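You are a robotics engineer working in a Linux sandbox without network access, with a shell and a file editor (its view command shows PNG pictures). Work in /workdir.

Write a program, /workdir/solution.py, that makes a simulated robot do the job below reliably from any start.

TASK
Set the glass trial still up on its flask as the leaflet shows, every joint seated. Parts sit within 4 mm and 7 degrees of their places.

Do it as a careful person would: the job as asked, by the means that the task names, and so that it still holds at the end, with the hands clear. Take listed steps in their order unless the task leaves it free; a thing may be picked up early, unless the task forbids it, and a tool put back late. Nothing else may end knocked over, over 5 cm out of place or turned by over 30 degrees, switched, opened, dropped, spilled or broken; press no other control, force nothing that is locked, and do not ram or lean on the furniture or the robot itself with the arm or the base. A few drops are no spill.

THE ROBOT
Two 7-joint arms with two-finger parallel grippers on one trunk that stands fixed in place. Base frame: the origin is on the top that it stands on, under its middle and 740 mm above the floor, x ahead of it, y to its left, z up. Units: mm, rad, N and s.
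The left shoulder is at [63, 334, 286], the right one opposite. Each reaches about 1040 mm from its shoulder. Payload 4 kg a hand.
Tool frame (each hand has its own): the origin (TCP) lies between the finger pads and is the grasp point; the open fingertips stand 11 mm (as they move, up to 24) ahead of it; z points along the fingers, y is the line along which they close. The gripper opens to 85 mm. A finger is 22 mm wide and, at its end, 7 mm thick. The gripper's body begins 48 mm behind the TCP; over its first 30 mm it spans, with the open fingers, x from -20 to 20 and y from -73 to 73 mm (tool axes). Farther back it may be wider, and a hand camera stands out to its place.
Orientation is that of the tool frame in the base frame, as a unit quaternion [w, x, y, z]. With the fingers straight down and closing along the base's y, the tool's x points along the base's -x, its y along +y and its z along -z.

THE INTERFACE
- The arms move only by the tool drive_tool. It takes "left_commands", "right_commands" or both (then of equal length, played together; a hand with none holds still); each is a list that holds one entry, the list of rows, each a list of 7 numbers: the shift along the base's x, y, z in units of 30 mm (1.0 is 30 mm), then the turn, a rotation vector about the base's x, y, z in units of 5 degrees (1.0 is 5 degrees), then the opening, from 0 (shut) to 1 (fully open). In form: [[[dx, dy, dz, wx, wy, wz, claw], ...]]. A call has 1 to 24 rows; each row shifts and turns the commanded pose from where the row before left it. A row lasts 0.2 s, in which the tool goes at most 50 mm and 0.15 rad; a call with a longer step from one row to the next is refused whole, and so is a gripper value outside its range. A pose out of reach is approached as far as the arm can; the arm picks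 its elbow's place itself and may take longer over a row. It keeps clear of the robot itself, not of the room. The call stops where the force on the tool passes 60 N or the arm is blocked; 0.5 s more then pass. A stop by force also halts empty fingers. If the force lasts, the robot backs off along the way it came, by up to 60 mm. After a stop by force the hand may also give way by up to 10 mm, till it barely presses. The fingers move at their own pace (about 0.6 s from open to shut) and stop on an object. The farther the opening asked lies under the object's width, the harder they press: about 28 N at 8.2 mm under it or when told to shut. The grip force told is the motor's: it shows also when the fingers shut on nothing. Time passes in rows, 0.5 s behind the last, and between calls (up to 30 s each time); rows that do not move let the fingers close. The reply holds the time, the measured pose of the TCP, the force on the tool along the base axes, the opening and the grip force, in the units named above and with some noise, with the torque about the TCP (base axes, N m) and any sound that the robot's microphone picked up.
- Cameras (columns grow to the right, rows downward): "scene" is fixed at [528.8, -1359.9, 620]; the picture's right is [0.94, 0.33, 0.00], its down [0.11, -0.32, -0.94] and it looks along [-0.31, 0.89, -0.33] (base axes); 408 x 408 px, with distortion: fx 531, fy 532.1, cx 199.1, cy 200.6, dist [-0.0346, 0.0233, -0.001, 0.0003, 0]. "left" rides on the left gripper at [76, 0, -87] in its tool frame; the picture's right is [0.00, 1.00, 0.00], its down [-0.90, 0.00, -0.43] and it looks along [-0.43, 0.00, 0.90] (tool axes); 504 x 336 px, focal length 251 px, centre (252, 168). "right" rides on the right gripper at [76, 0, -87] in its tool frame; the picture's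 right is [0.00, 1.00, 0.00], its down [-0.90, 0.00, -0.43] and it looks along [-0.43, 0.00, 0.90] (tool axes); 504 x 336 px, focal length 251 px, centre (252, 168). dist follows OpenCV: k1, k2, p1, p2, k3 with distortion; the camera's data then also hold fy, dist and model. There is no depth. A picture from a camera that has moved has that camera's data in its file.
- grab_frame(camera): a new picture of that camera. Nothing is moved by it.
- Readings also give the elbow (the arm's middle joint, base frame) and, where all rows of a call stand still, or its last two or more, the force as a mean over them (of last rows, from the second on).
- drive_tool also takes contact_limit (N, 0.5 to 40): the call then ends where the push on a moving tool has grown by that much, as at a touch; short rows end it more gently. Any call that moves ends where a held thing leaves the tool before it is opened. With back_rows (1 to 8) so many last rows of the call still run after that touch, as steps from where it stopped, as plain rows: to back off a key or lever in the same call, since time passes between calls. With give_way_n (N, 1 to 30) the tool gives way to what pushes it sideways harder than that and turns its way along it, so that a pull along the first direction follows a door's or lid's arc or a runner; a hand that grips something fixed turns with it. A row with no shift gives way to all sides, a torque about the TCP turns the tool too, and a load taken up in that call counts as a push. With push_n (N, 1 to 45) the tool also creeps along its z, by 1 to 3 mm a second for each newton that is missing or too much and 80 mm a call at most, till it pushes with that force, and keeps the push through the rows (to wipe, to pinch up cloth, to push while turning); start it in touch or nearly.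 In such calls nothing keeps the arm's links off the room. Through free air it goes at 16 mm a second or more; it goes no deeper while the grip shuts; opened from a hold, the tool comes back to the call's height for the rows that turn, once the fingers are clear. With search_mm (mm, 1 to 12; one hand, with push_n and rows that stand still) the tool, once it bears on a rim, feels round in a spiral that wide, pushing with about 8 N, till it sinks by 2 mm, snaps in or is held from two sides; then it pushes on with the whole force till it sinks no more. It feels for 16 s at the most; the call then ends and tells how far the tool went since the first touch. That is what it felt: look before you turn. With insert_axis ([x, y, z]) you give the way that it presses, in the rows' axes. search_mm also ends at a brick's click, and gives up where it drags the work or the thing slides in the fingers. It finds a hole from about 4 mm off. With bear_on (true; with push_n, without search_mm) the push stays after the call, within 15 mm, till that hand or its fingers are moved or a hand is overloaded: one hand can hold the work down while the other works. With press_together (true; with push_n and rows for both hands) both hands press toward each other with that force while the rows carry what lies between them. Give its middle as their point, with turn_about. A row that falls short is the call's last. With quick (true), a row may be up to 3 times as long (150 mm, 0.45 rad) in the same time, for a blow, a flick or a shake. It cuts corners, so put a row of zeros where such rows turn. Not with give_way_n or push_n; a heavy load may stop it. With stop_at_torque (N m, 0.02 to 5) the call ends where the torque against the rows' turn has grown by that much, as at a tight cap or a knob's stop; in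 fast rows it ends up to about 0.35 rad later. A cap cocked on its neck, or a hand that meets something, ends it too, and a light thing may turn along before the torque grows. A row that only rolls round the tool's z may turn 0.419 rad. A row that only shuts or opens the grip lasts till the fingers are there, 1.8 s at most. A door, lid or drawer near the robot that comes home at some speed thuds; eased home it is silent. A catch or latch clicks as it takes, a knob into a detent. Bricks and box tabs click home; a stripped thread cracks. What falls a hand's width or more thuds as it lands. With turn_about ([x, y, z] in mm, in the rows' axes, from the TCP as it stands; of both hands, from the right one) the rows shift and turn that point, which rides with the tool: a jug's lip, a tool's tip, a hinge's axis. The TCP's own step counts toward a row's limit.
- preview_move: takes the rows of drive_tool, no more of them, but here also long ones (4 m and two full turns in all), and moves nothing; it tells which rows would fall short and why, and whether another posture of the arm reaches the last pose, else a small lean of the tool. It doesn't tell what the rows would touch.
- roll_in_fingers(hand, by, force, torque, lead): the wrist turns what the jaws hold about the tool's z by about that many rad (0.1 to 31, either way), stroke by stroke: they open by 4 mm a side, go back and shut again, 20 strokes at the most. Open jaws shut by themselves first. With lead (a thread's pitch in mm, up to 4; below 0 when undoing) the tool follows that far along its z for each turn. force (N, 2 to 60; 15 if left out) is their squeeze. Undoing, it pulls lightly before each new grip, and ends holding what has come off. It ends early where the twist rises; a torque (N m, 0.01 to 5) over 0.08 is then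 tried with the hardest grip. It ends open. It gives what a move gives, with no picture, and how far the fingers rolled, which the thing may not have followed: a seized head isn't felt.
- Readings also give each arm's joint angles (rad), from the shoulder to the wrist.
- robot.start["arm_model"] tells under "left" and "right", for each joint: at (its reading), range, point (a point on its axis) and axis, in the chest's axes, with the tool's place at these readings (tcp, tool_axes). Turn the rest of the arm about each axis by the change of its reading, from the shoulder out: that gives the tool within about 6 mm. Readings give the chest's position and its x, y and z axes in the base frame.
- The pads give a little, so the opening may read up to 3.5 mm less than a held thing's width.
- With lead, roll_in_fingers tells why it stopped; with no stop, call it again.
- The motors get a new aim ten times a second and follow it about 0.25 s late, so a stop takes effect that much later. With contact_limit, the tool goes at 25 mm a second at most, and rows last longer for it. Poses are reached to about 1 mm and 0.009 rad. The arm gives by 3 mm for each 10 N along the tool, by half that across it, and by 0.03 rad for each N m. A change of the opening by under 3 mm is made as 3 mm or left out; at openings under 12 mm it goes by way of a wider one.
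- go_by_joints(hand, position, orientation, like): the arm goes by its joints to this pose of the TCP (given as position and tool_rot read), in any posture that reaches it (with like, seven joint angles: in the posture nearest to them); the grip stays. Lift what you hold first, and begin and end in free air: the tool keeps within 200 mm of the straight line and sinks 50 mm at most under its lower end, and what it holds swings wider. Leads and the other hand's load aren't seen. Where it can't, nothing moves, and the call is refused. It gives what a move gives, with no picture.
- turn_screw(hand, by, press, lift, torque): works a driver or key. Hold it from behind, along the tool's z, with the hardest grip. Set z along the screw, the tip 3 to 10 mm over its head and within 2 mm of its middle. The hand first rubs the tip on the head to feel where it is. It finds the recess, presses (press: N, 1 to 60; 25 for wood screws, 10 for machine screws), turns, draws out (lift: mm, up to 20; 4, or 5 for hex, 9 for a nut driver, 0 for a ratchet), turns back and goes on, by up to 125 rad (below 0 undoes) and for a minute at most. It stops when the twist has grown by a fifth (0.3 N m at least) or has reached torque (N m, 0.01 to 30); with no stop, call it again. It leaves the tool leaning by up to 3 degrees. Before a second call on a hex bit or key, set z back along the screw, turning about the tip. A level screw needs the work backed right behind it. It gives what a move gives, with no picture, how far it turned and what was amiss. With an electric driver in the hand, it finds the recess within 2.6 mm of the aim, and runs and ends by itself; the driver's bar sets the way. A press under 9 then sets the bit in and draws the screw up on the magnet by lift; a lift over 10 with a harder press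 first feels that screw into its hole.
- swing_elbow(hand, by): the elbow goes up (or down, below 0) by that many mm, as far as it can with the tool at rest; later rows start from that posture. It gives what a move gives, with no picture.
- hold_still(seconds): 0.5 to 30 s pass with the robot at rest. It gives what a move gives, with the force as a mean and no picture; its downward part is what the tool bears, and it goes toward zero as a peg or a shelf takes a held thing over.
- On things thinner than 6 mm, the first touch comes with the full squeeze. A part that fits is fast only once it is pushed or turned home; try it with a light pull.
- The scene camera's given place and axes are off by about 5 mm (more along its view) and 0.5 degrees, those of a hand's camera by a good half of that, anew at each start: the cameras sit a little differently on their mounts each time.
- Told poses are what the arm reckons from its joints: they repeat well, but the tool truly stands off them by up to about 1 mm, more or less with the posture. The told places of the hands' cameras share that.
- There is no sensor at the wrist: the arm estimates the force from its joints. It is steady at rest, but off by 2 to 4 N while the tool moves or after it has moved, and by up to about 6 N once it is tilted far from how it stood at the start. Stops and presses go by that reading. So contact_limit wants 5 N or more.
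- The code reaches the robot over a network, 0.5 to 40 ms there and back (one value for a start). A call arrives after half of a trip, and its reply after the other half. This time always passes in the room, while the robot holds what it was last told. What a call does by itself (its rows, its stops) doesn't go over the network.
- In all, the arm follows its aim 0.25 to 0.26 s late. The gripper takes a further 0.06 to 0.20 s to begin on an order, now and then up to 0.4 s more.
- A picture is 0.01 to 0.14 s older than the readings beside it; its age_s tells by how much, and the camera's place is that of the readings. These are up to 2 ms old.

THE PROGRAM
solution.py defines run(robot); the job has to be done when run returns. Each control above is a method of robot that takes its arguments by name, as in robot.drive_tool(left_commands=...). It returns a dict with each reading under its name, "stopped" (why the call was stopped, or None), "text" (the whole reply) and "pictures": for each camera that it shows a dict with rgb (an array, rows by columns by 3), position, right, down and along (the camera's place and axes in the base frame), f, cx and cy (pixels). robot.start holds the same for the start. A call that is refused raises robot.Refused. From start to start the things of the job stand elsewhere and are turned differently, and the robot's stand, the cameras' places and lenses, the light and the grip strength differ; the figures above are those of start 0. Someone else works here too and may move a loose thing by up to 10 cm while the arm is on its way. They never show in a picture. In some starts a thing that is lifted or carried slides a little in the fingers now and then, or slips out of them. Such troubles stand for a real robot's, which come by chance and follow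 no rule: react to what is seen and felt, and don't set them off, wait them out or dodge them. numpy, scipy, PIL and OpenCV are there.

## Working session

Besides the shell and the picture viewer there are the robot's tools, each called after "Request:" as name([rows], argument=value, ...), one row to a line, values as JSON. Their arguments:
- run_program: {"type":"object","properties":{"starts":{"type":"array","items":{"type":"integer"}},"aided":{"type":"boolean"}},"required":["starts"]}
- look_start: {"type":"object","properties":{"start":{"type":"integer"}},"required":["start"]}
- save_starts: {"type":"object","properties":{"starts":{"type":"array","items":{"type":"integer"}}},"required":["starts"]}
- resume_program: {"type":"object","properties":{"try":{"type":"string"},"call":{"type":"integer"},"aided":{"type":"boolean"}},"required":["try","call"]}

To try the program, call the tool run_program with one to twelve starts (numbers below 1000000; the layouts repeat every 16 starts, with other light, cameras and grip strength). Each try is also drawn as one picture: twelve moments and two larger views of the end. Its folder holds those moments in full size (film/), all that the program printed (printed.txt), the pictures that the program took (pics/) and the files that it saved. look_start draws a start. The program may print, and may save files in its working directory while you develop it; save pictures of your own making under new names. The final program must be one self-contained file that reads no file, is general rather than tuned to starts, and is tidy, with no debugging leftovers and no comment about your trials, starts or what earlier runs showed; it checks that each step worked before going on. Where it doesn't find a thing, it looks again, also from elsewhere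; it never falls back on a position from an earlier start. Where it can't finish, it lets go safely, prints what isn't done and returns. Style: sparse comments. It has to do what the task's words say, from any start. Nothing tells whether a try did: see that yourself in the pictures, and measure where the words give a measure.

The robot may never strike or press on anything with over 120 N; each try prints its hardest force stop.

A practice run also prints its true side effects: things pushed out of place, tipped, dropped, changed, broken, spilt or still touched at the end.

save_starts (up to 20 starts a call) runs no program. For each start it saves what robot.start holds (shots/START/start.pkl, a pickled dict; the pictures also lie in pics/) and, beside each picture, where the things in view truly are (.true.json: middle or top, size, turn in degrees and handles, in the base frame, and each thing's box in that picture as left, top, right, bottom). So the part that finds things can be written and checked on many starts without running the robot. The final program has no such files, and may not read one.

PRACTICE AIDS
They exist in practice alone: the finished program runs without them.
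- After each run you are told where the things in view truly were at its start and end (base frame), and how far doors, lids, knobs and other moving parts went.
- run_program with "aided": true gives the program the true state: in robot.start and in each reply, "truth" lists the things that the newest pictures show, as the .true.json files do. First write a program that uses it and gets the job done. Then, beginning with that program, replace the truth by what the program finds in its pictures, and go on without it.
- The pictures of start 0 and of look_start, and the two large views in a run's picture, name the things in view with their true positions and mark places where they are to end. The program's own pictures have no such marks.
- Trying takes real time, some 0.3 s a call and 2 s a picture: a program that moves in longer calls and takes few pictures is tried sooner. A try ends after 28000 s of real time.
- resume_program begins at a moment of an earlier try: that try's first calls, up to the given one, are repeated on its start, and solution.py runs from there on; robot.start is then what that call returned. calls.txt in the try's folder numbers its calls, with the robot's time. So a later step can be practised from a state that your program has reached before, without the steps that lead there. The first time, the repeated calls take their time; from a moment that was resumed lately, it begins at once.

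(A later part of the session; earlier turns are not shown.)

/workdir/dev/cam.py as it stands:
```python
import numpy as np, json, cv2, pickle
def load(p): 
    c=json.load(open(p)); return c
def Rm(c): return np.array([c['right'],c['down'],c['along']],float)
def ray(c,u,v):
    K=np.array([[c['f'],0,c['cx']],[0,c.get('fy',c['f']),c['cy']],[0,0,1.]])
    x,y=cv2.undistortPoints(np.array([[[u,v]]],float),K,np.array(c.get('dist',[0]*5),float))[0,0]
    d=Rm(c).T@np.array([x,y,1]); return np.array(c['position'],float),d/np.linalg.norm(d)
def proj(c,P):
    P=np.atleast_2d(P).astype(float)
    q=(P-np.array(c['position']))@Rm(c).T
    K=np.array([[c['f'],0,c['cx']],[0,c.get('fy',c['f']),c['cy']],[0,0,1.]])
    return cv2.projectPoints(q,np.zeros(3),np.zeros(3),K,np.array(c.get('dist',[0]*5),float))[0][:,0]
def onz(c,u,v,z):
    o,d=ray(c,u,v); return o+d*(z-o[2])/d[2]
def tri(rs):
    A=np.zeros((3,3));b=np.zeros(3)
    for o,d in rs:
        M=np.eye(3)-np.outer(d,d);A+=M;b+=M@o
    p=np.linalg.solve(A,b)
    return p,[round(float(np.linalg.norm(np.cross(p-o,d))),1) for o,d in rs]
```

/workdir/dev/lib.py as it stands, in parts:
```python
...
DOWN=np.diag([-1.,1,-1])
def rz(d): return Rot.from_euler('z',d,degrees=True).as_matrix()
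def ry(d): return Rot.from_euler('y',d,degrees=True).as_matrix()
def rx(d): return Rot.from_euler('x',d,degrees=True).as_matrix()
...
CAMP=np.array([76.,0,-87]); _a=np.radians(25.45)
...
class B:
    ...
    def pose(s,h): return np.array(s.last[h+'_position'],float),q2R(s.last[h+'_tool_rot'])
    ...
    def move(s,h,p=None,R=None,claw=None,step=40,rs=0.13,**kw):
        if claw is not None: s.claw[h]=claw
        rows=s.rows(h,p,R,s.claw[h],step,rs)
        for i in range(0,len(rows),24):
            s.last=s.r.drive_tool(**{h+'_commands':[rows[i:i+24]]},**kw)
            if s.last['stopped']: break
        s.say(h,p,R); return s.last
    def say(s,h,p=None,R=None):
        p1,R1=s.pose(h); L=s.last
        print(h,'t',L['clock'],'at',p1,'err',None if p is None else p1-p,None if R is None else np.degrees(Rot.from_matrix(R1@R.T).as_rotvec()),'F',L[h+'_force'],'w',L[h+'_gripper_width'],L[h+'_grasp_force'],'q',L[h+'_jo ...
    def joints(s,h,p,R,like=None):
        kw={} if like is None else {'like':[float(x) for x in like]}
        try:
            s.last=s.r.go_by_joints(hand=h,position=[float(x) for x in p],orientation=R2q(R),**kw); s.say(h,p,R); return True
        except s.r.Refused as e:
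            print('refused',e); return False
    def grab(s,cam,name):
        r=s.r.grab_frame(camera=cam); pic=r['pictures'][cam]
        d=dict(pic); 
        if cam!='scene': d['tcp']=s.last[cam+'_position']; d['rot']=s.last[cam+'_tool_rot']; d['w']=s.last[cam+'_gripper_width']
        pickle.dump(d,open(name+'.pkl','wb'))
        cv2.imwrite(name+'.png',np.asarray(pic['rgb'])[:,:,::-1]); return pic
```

View /workdir/pics/a.png

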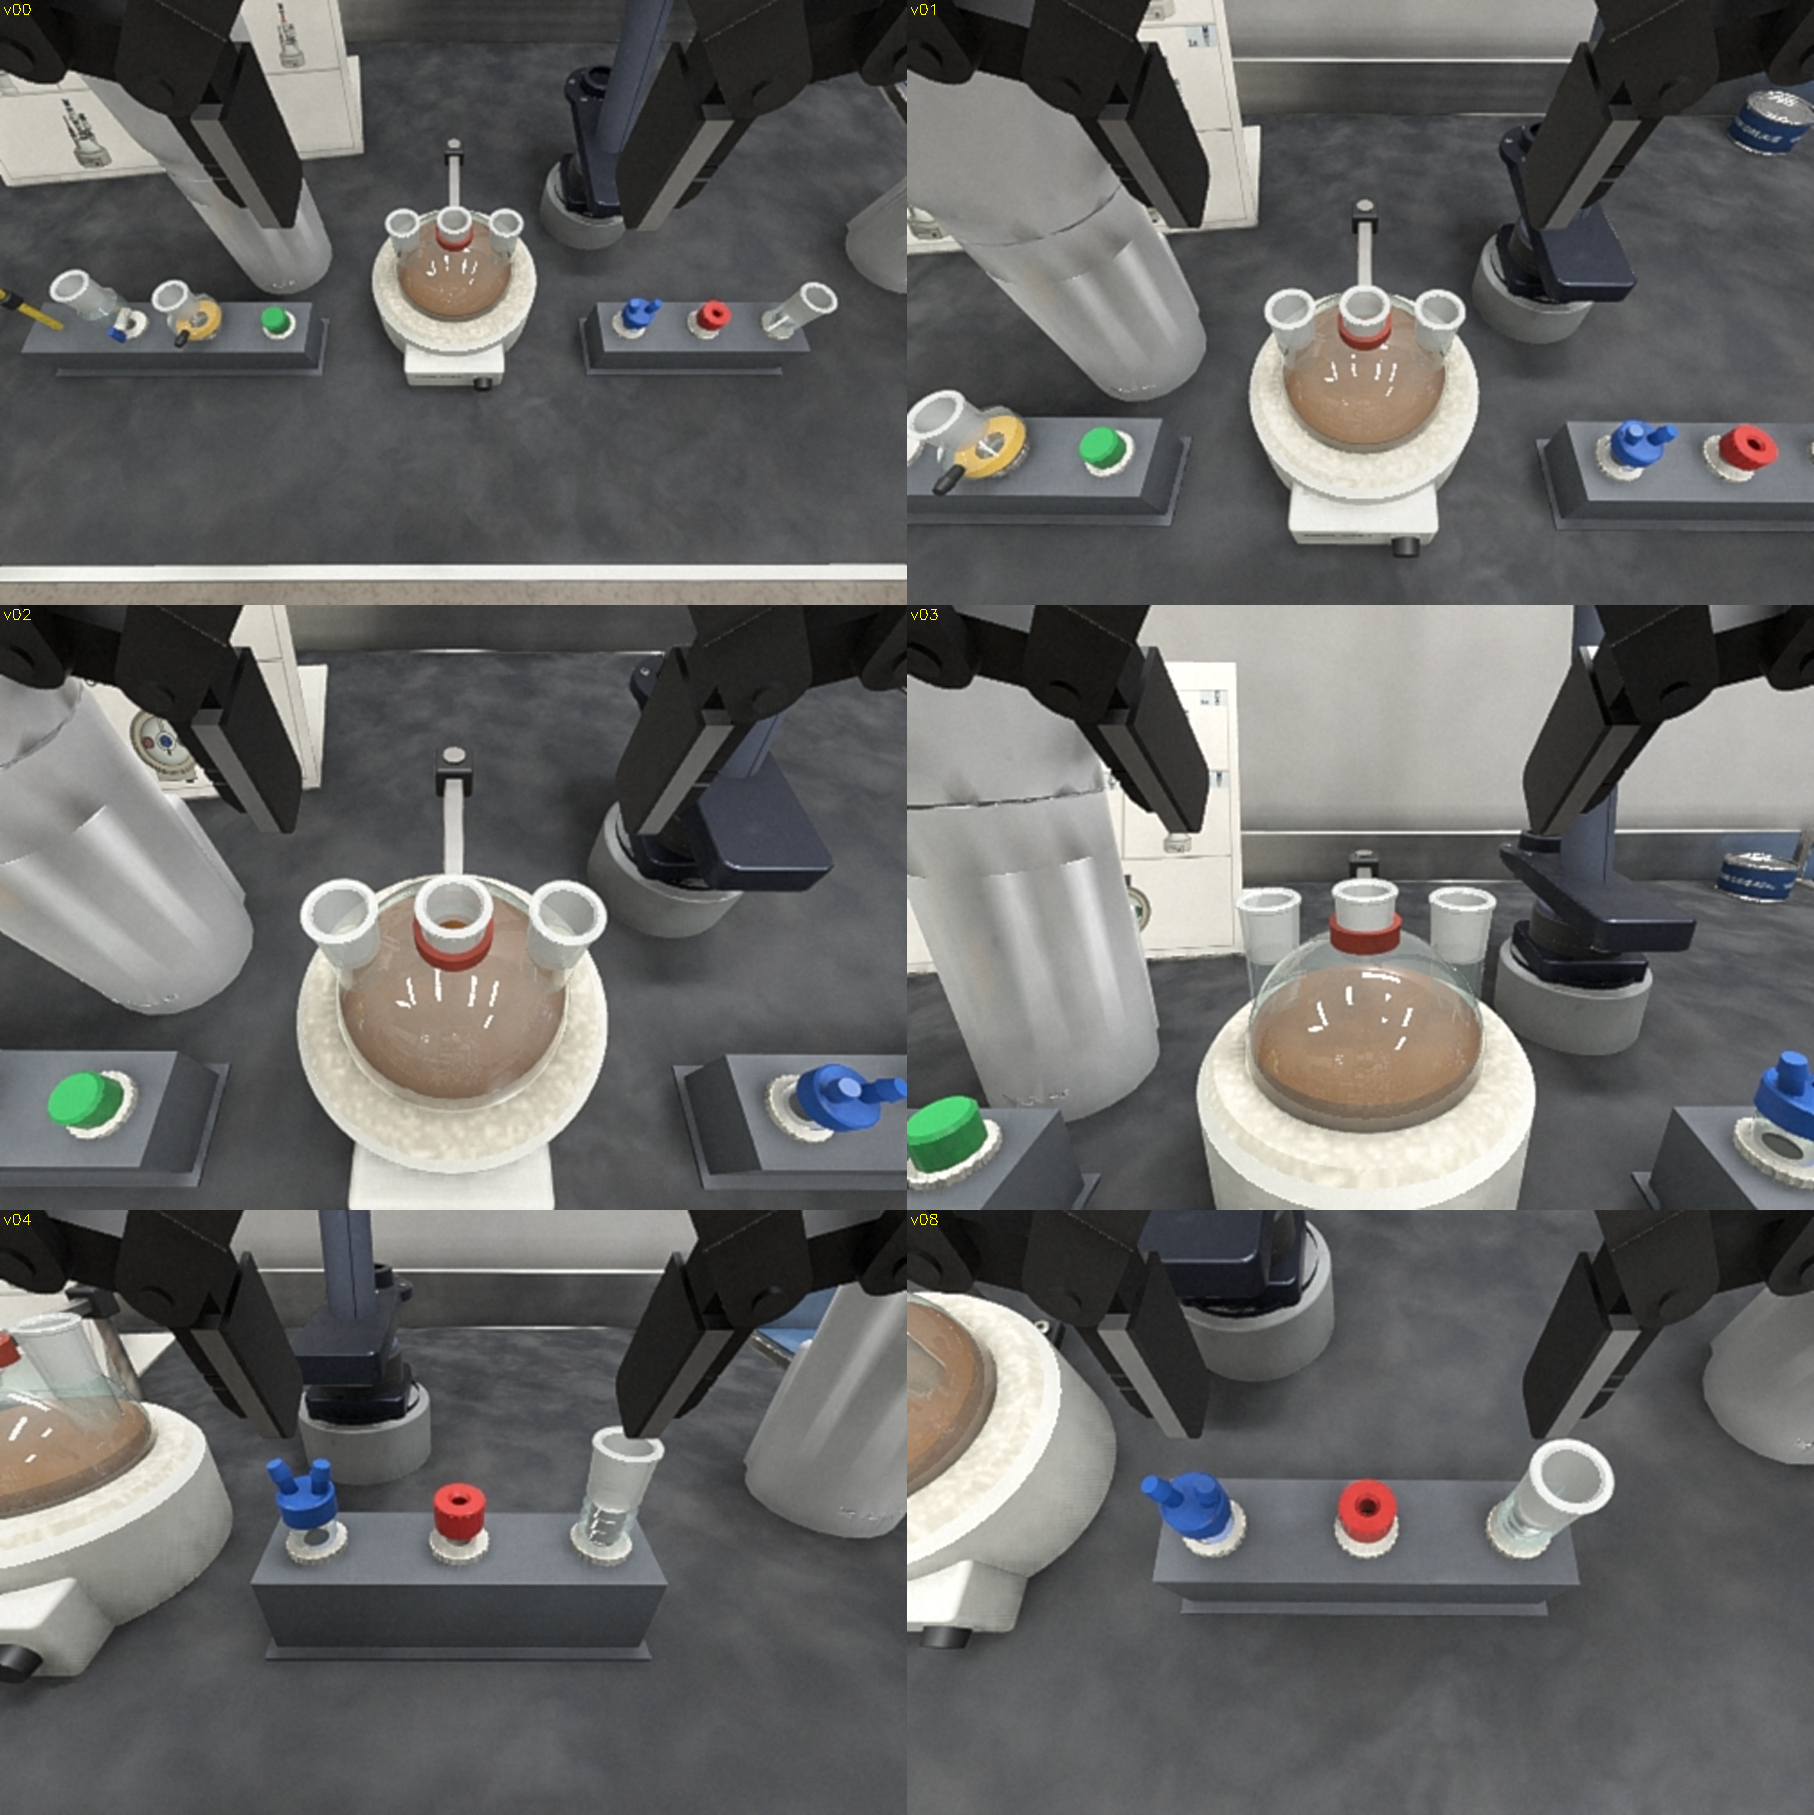

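View /workdir/pics/b.png

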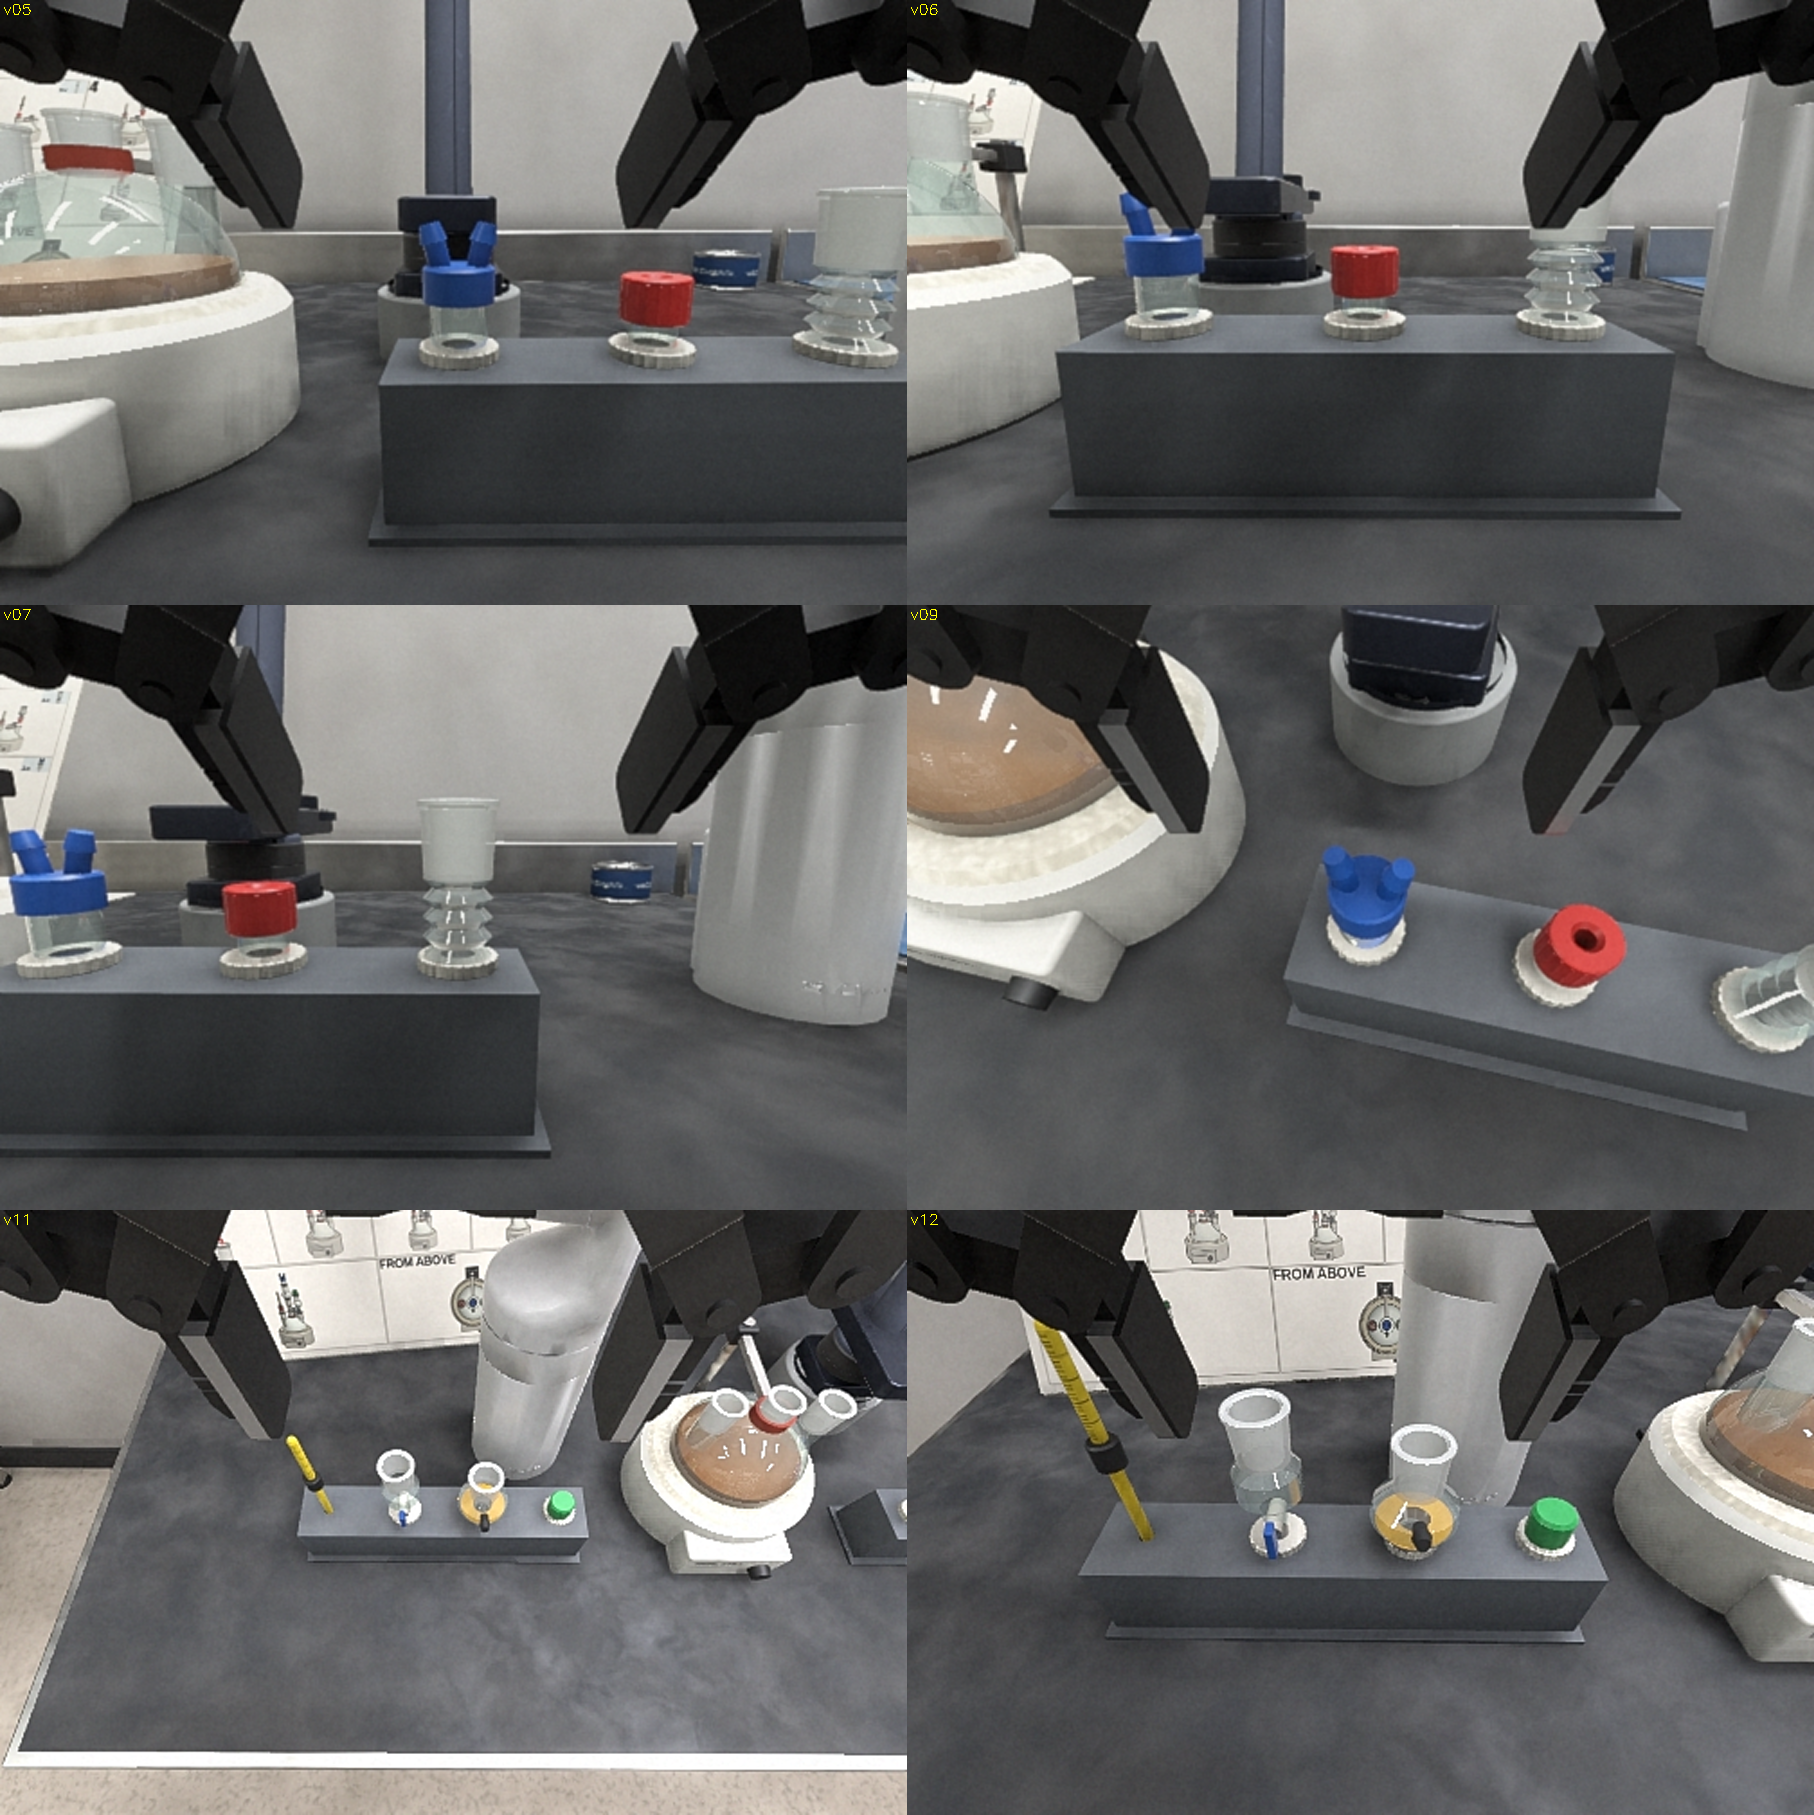

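View /workdir/pics/c.png

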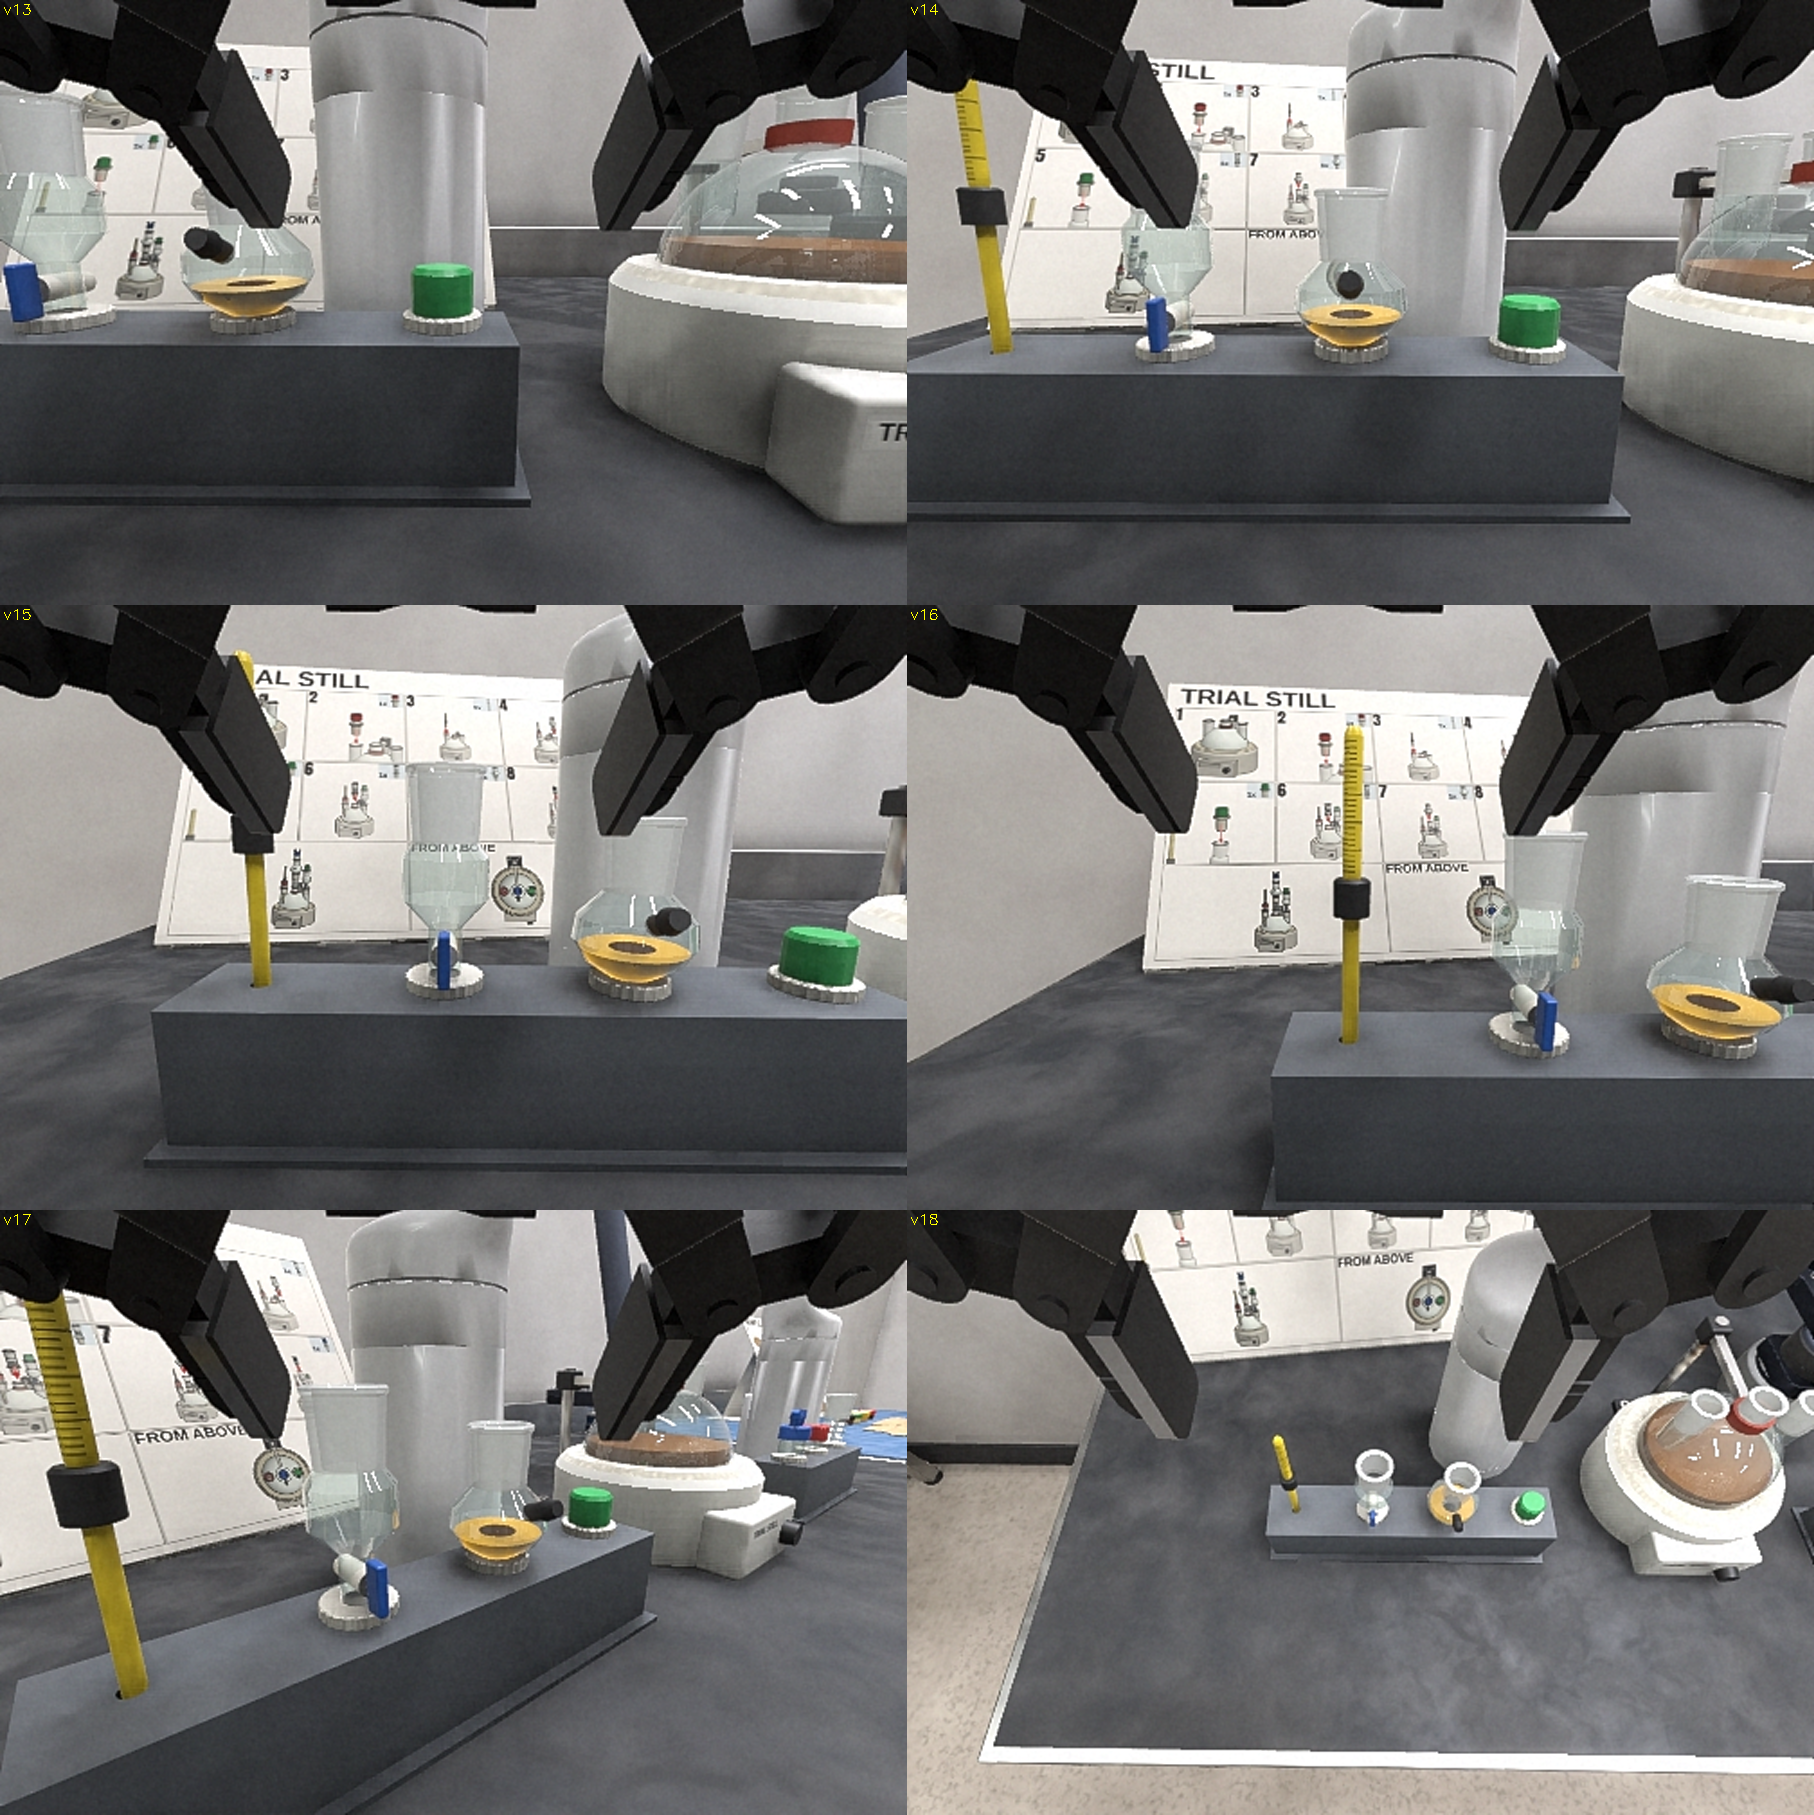

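```bash
cd /workdir/dev; cat > rect.py <<'E'
from cam import *
def rect(pk,x,y0,y1,z0,z1,s=7):
    c=pickle.load(open(pk,'rb')) if isinstance(pk,str) else pk
    Y,Z=np.meshgrid(np.arange(y0,y1,1/s),np.arange(z1,z0,-1/s))
    uv=proj(c,np.c_[np.full(Y.size,x),Y.ravel(),Z.ravel()]).reshape(*Y.shape,2).astype(np.float32)
    im=cv2.remap(np.ascontiguousarray(c['rgb'][:,:,::-1]),uv[...,0]-.5,uv[...,1]-.5,cv2.INTER_CUBIC)
    for z in range(int(np.ceil(z0/5)*5),z1,5):
        r=int((z1-z)*s); cv2.line(im,(0,r),(14 if z%10==0 else 7,r),(0,0,255),1);cv2.line(im,(im.shape[1]-10,r),(im.shape[1],r),(0,0,255),1)
        if z%10==0: cv2.putText(im,str(z),(15,r+4),0,.4,(0,0,255),1)
    for y in range(int(np.ceil(y0/5)*5),y1,5):
        r=int((y-y0)*s); cv2.line(im,(r,0),(r,14 if y%10==0 else 7),(0,0,255),1)
        if y%20==0: cv2.putText(im,str(y),(r-12,26),0,.4,(0,0,255),1)
    return im
if __name__=='__main__':
    R='../runs/004_start1/'
    ims=[rect(R+f'v{v:02d}.pkl',165,y-w,y+w,40,165,6) for v,y,w in[(5,5,22),(6,71,22),(7,137,22),(13,-305,22),(14,-371,28),(15,-437,22),(16,-502,15)]]
    cv2.imwrite('../pics/a.png',np.hstack(ims))
E
python3 rect.py; python3 - <<'E'
import sys; sys.path.insert(0,'/workdir/dev')
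from cam import *
np.set_printoptions(precision=1,suppress=True)
def r(v,k,x,y):
    c=pickle.load(open(f'/workdir/runs/004_start1/v{v:02d}.pkl','rb'))
    return ray(c,504-(x-907*(k%2))/1.8,336-(y-605*(k//2))/1.8)
print(tri([r(0,0,402,224),r(1,1,1289,310),r(2,2,340,910),r(3,3,1270,900)]))
print(tri([r(0,0,454,221),r(1,1,1364,306),r(2,2,453,905),r(3,3,1365,891)]))
print(tri([r(0,0,506,224),r(1,1,1440,311),r(2,2,568,912),r(3,3,1463,901)]))
print('adap',tri([r(4,4,459,1498),r(8,5,1368,1503),r(9,3,1587,935),r(1,1,1756,444)]))
print('col',tri([r(4,4,628,1445),r(8,5,1573,1475),r(0,0,818,299)]))
E
```

```text
(array([ 114.8, -189. ,  134.2]), [0.7, 0.6, 0.9, 0.7])
(array([ 115. , -148.9,  138.1]), [0.7, 0.4, 0.9, 0.1])
(array([ 114.4, -108. ,  133.3]), [0.6, 0.4, 0.8, 0.2])
adap (array([165.1,  72.2,  78.4]), [0.4, 0.6, 0.7, 1.0])
col (array([166. , 138.5, 105.1]), [0.2, 0.9, 1.0])
```

View /workdir/pics/a.png

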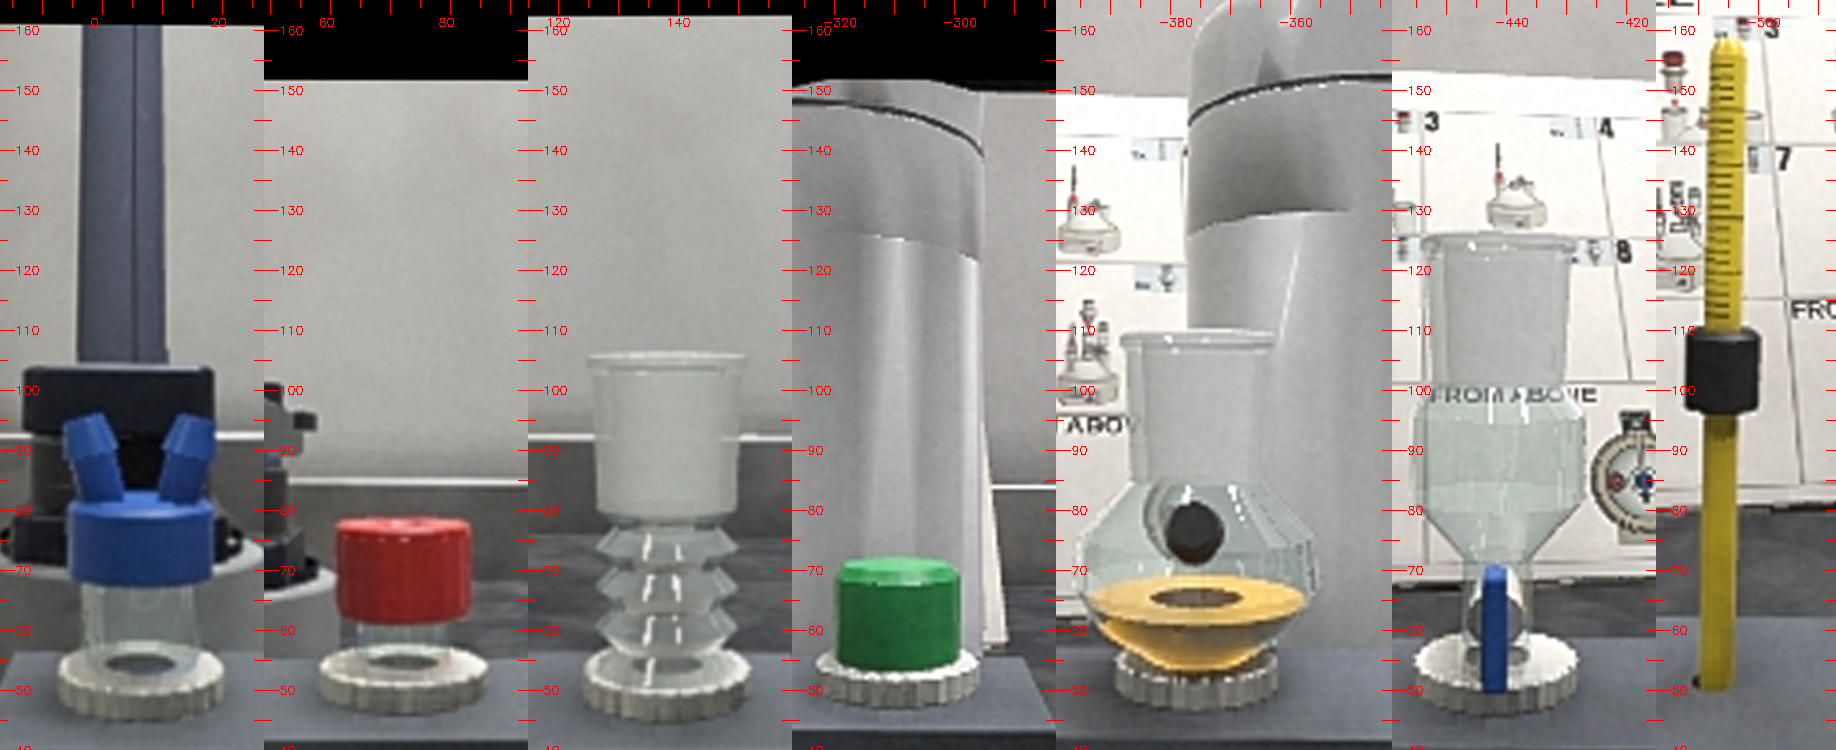

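```bash
cd /workdir/dev; cat > t5.py <<'E'
from lib import *; from kin import *
a=Arm('left'); q0=[1.2,0.4,0,1.5,0,1.2,0.2]
for name,p,tilts in [('therm',(165,-502,140),(20,25,30,35)),('funnel',(166,-437,113),(10,15,20,25)),('head',(165,-371,98),(0,5,10)),('stop',(165,-305,66),(0,10)),('cold',(165,5,80),(0,)),('adap',(165,71,72),(0,)),('col',(165,137,95),(0,-5)),('nr',(115,-190,220),(0,25,30)),('nl',(115,-110,200),(0,20)),('top',(115,-150,340),(0,))]:
    for t in tilts:
        R=rx(-t)@rz(-90)@DOWN
        q,e=a.ik(np.array(p,float),R,q0); P=a.fk(q)[2]
        print(name,t,round(e,3),q,'elb',P[3],'wr',P[5],'cam',p+R@CAMP)
a=Arm('right')
for q in ([0,-0.5,-1.57,1.6,0,1.4,0],[0,-0.4,1.57,1.6,0,1.4,0],[0,-0.4,1.2,1.8,0.4,1.5,-1]):
    p,R,P,A=a.fk(q); print(q,p,R[:,2],'elb',P[3],'wr',P[5])
for p in([100,-750,380],[50,-750,380],[150,-700,380]):
  for yaw in (0,90,180,-90):
    q,e=a.ik(np.array(p,float),rz(yaw)@DOWN,[0,-0.4,1.2,1.8,0.4,1.5,0]); print(p,yaw,q,round(e,3),a.fk(q)[2][3])
E
python3 t5.py
```

```text
therm 20 0.029 [ 1.47  1.37  1.79  0.05 -1.84  1.42 -2.99] elb [114.5  -79.82 365.73] wr [ 163.39 -384.23  427.41] cam [ 165.   -400.83  195.76]
therm 25 0.0 [ 1.52  1.23  0.6   0.41 -0.68  1.15 -2.84] elb [ 85.85 -66.88 423.61] wr [ 165.15 -371.11  420.46] cam [ 165.   -396.35  186.73]
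therm 30 0.0 [ 1.58  1.14  0.59  0.68 -0.76  0.94 -2.7 ] elb [ 62.85 -54.07 458.01] wr [ 165.13 -347.15  407.98] cam [ 165.   -392.68  177.34]
therm 35 0.0 [ 1.61  1.09  0.57  0.86 -0.85  0.76 -2.56] elb [ 52.3  -43.72 479.32] wr [ 165.12 -324.36  393.45] cam [ 165.   -389.84  167.67]
funnel 10 0.0 [ 1.47  1.32  0.58  0.17 -0.6   1.51 -2.94] elb [109.27 -75.41 387.65] wr [ 166.16 -383.17  417.78] cam [ 166.   -347.05  185.48]
funnel 15 0.0 [ 1.56  1.17  0.6   0.59 -0.64  1.23 -2.79] elb [ 70.36 -59.23 445.7 ] wr [ 166.14 -356.79  411.93] cam [ 166.   -341.07  177.37]
funnel 20 0.0 [ 1.61  1.1   0.6   0.81 -0.7   1.04 -2.69] elb [ 53.01 -46.28 474.34] wr [ 166.13 -331.03  403.79] cam [ 166.   -335.83  168.76]
funnel 25 0.0 [ 1.63  1.04  0.59  0.98 -0.77  0.87 -2.58] elb [ 43.59 -34.9  494.99] wr [ 166.12 -306.07  393.44] cam [ 166.   -331.35  159.73]
head 0 0.0 [ 1.53  1.23  0.59  0.44 -0.56  1.54 -2.86] elb [ 83.02 -67.71 421.68] wr [ 165.15 -370.88  407.5 ] cam [ 165. -295.  185.]
head 5 0.0 [ 1.59  1.13  0.61  0.71 -0.59  1.33 -2.77] elb [ 58.97 -52.97 460.48] wr [ 165.14 -343.92  406.31] cam [ 165.   -287.71  178.05]
head 10 0.0 [ 1.63  1.06  0.62  0.9  -0.63  1.15 -2.69] elb [ 44.46 -39.31 487.17] wr [ 165.13 -317.12  402.77] cam [ 165.   -281.05  170.48]
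stop 0 0.0 [ 1.65  1.07  0.63  1.   -0.58  1.23 -2.67] elb [ 36.11 -39.95 485.17] wr [ 165.13 -304.88  375.5 ] cam [ 165. -229.  153.]
stop 10 0.0 [ 1.69  0.96  0.61  1.28 -0.68  0.93 -2.52] elb [ 24.94 -15.16 524.18] wr [ 165.11 -251.11  370.77] cam [ 165.   -215.05  138.48]
cold 0 0.0 [ 1.69  0.5   0.58  2.18 -0.5   0.59 -2.31] elb [ 42.58 125.07 653.1 ] wr [165.07   5.16 389.51] cam [165.  81. 167.]
adap 0 0.0 [ 1.59  0.43  0.52  2.38 -0.51  0.44 -2.21] elb [ 63.71 152.95 667.7 ] wr [165.05  71.17 381.52] cam [165. 147. 159.]
col 0 0.0 [ 1.09  0.24  0.02  2.51 -0.01  0.39 -2.62] elb [110.97 244.85 694.88] wr [165.14 137.1  404.51] cam [165. 213. 182.]
col -5 0.0 [ 1.59  0.3   0.57  2.46 -0.24  0.51 -2.38] elb [ 64.37 201.8  686.75] wr [165.09 110.19 403.34] cam [165.   205.13 188.29]
nr 0 0.0 [ 1.82  0.62  0.63  1.37 -0.37  1.27 -2.74] elb [  4.03  88.06 625.71] wr [ 115.14 -189.89  529.5 ] cam [ 115. -114.  307.]
nr 25 0.0 [ 1.84  0.36  0.55  1.87 -0.51  0.58 -2.55] elb [ 25.72 183.76 679.05] wr [115.11 -59.07 500.44] cam [115.   -84.35 266.73]
nr 30 0.0 [ 1.81  0.32  0.5   1.97 -0.62  0.44 -2.43] elb [ 34.41 196.81 684.32] wr [115.1  -35.12 487.96] cam [115.   -80.68 257.34]
nl 0 0.0 [ 1.87  0.46  0.62  1.7  -0.3   1.08 -2.73] elb [ 10.33 145.09 660.71] wr [ 115.14 -109.89  509.5 ] cam [115. -34. 287.]
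nl 20 0.0 [ 1.83  0.25  0.52  2.05 -0.39  0.56 -2.62] elb [ 38.22 224.39 692.72] wr [115.12  -4.02 490.79] cam [115.    -8.83 255.76]
top 0 0.0 [ 1.81  0.44  0.58  1.24 -0.24  1.53 -2.83] elb [ 23.78 150.55 664.88] wr [ 115.16 -149.91  649.5 ] cam [115. -74. 427.]
[0, -0.5, -1.57, 1.6, 0, 1.4, 0] [ -1.71  16.24 372.09] [ 0.47  0.14 -0.87] elb [-147.36 -341.6   652.17] wr [-148.49  -27.45  641.04]
[0, -0.4, 1.57, 1.6, 0, 1.4, 0] [  31.25 -699.66  388.02] [ 0.39 -0.14 -0.91] elb [ -98.11 -341.81  675.97] wr [ -88.23 -655.95  670.16]
[0, -0.4, 1.2, 1.8, 0.4, 1.5, -1] [  29.4  -625.55  346.17] [-0.03 -0.01 -1.  ] elb [ -98.47 -339.51  675.81] wr [  37.14 -622.39  655.56]
[100, -750, 380] 0 [ 0.97 -0.35  2.18  1.35  0.29  1.59 -1.9 ] 0.0 [  -6.55 -454.35  682.74]
[100, -750, 380] 90 [ 0.88 -0.42  1.98  1.35  0.38  1.62 -0.42] 0.0 [ -34.02 -466.1   673.18]
[100, -750, 380] 180 [ 0.81 -0.66  1.53  1.35  0.67  1.77  0.86] 0.0 [-104.5  -520.5   623.44]
[100, -750, 380] -90 [ 0.91 -0.91  1.17  1.35  0.94  2.02  2.17] 0.0 [-134.65 -596.02  547.78]
[50, -750, 380] 0 [ 0.85 -0.35  2.18  1.35  0.28  1.58 -1.77] 0.0 [ -19.63 -443.52  683.57]
[50, -750, 380] 90 [ 0.75 -0.42  1.96  1.36  0.39  1.62 -0.31] 0.0 [ -51.98 -453.1   672.75]
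[50, -750, 380] 180 [ 0.69 -0.69  1.47  1.36  0.71  1.8   0.94] 0.0 [-134.43 -506.49  615.03]
[50, -750, 380] -90 [ 0.79 -0.91  1.17  1.35  0.94  2.02  2.28] 0.0 [-165.59 -570.23  547.88]
[150, -700, 380] 0 [-0.32  0.53  1.71  1.48 -0.53  1.72 -1.18] 0.0 [ 262.77 -409.81  646.19]
[150, -700, 380] 90 [ 0.84 -0.31  1.88  1.48  0.29  1.57 -0.52] 0.0 [ -11.22 -430.12  688.69]
[150, -700, 380] 180 [ 0.8  -0.56  1.47  1.48  0.57  1.7   0.74] 0.0 [ -84.66 -495.52  645.  ]
[150, -700, 380] -90 [ 0.98 -0.91  1.07  1.47  0.88  2.02  1.92] 0.0 [-115.55 -608.77  547.99]
```

```bash
cd /workdir/dev; cat > e3.py <<'E'
YAW=-115
PARTS=[('adapter',(165,71,84),0,22.5,(115,-190),134),
('thermo',(165,-502,140),28,6.5,(115,-190),162),
('funnel',(165,-437,124),18,24,(115,-110),134),
('stopper',(165,-305,81),0,21,(115,-110),210),
('column',(165,137,106),0,24,(115,-150),138),
('head',(165,-371,110),5,24,(115,-150),194),
('cold',(165,5,87),0,24,(115,-150),254)]
def ori(t): return rz(YAW)@ry(-t)@DOWN
def short(b,tag):
    L=b.last; print('  ',tag,L['text'].split('\n')[0][:100], [l for l in L['text'].split('\n') if not l.startswith(('left_','right_','chest','clock','pictures'))])
def run(robot):
    b=B(robot); h='left'
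    b.joints('right',np.array([30,-640,370.]),DOWN,[0,-0.4,1.2,1.8,0.4,1.5,-1])
    b.joints(h,np.array([200,0,300.]),ori(0),[1.2,0.3,0,1.6,0,1.2,-2.4])
    for name,p,t,w,s,zs in PARTS:
        print('=====',name)
        R=ori(t); p=np.array(p,float)
        zt=max(230,b.pose(h)[0][2])
        b.move(h,[*b.pose(h)[0][:2],zt]); b.move(h,[220,b.pose(h)[0][1],zt])
        b.move(h,[220,p[1],zt],R,claw=(w+22)/85)
        b.move(h,p+[0,0,60],R); b.grab(h,name+'0')
        b.move(h,p,R,step=10,contact_limit=10); b.move(h,p,R); b.grab(h,name+'1')
        b.move(h,claw=max(0,(w-9)/85)); b.grab(h,name+'2')
        g=b.pose(h)[0]
        ref=97 if name=='thermo' else 50
        below={'thermo':94,'cold':44}.get(name,24)
        seat=np.array([s[0]+g[0]-p[0],s[1]+g[1]-p[1],zs+g[2]-ref])
        b.move(h,g+[0,0,55],R,step=10); b.grab(h,name+'3')
        zc=max(seat[2]+below+15,200)
        if name in('column','head','cold'): zc=max(zc,g[2]-50+below+245)
        b.move(h,[g[0]+30,g[1],zc],R)
        b.move(h,[200,seat[1],zc],R); b.grab(h,name+'4')
        b.move(h,[*seat[:2],zc],R)
        b.move(h,seat+[0,0,below+5],R); b.move(h,seat+[0,0,below+5],R); b.grab(h,name+'5')
        b.move(h,seat-[0,0,6],R,step=5,contact_limit=8); short(b,'ins')
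        print('   over seat',b.pose(h)[0]-seat); b.grab(h,name+'6')
        b.last=robot.hold_still(seconds=0.5); b.say(h); 
        b.move(h,claw=(w+16)/85); short(b,'open')
        b.move(h,b.pose(h)[0]+[0,0,50],R,step=15); b.grab(h,name+'7')
        for th in b.r.grab_frame(camera='scene')['truth']: 
            if name[:4] in th['name']: print('TRUE',th)
    b.move(h,[200,-50,380])
E
cat lib.py e3.py > ../solution.py
```

```text
(no output)
```

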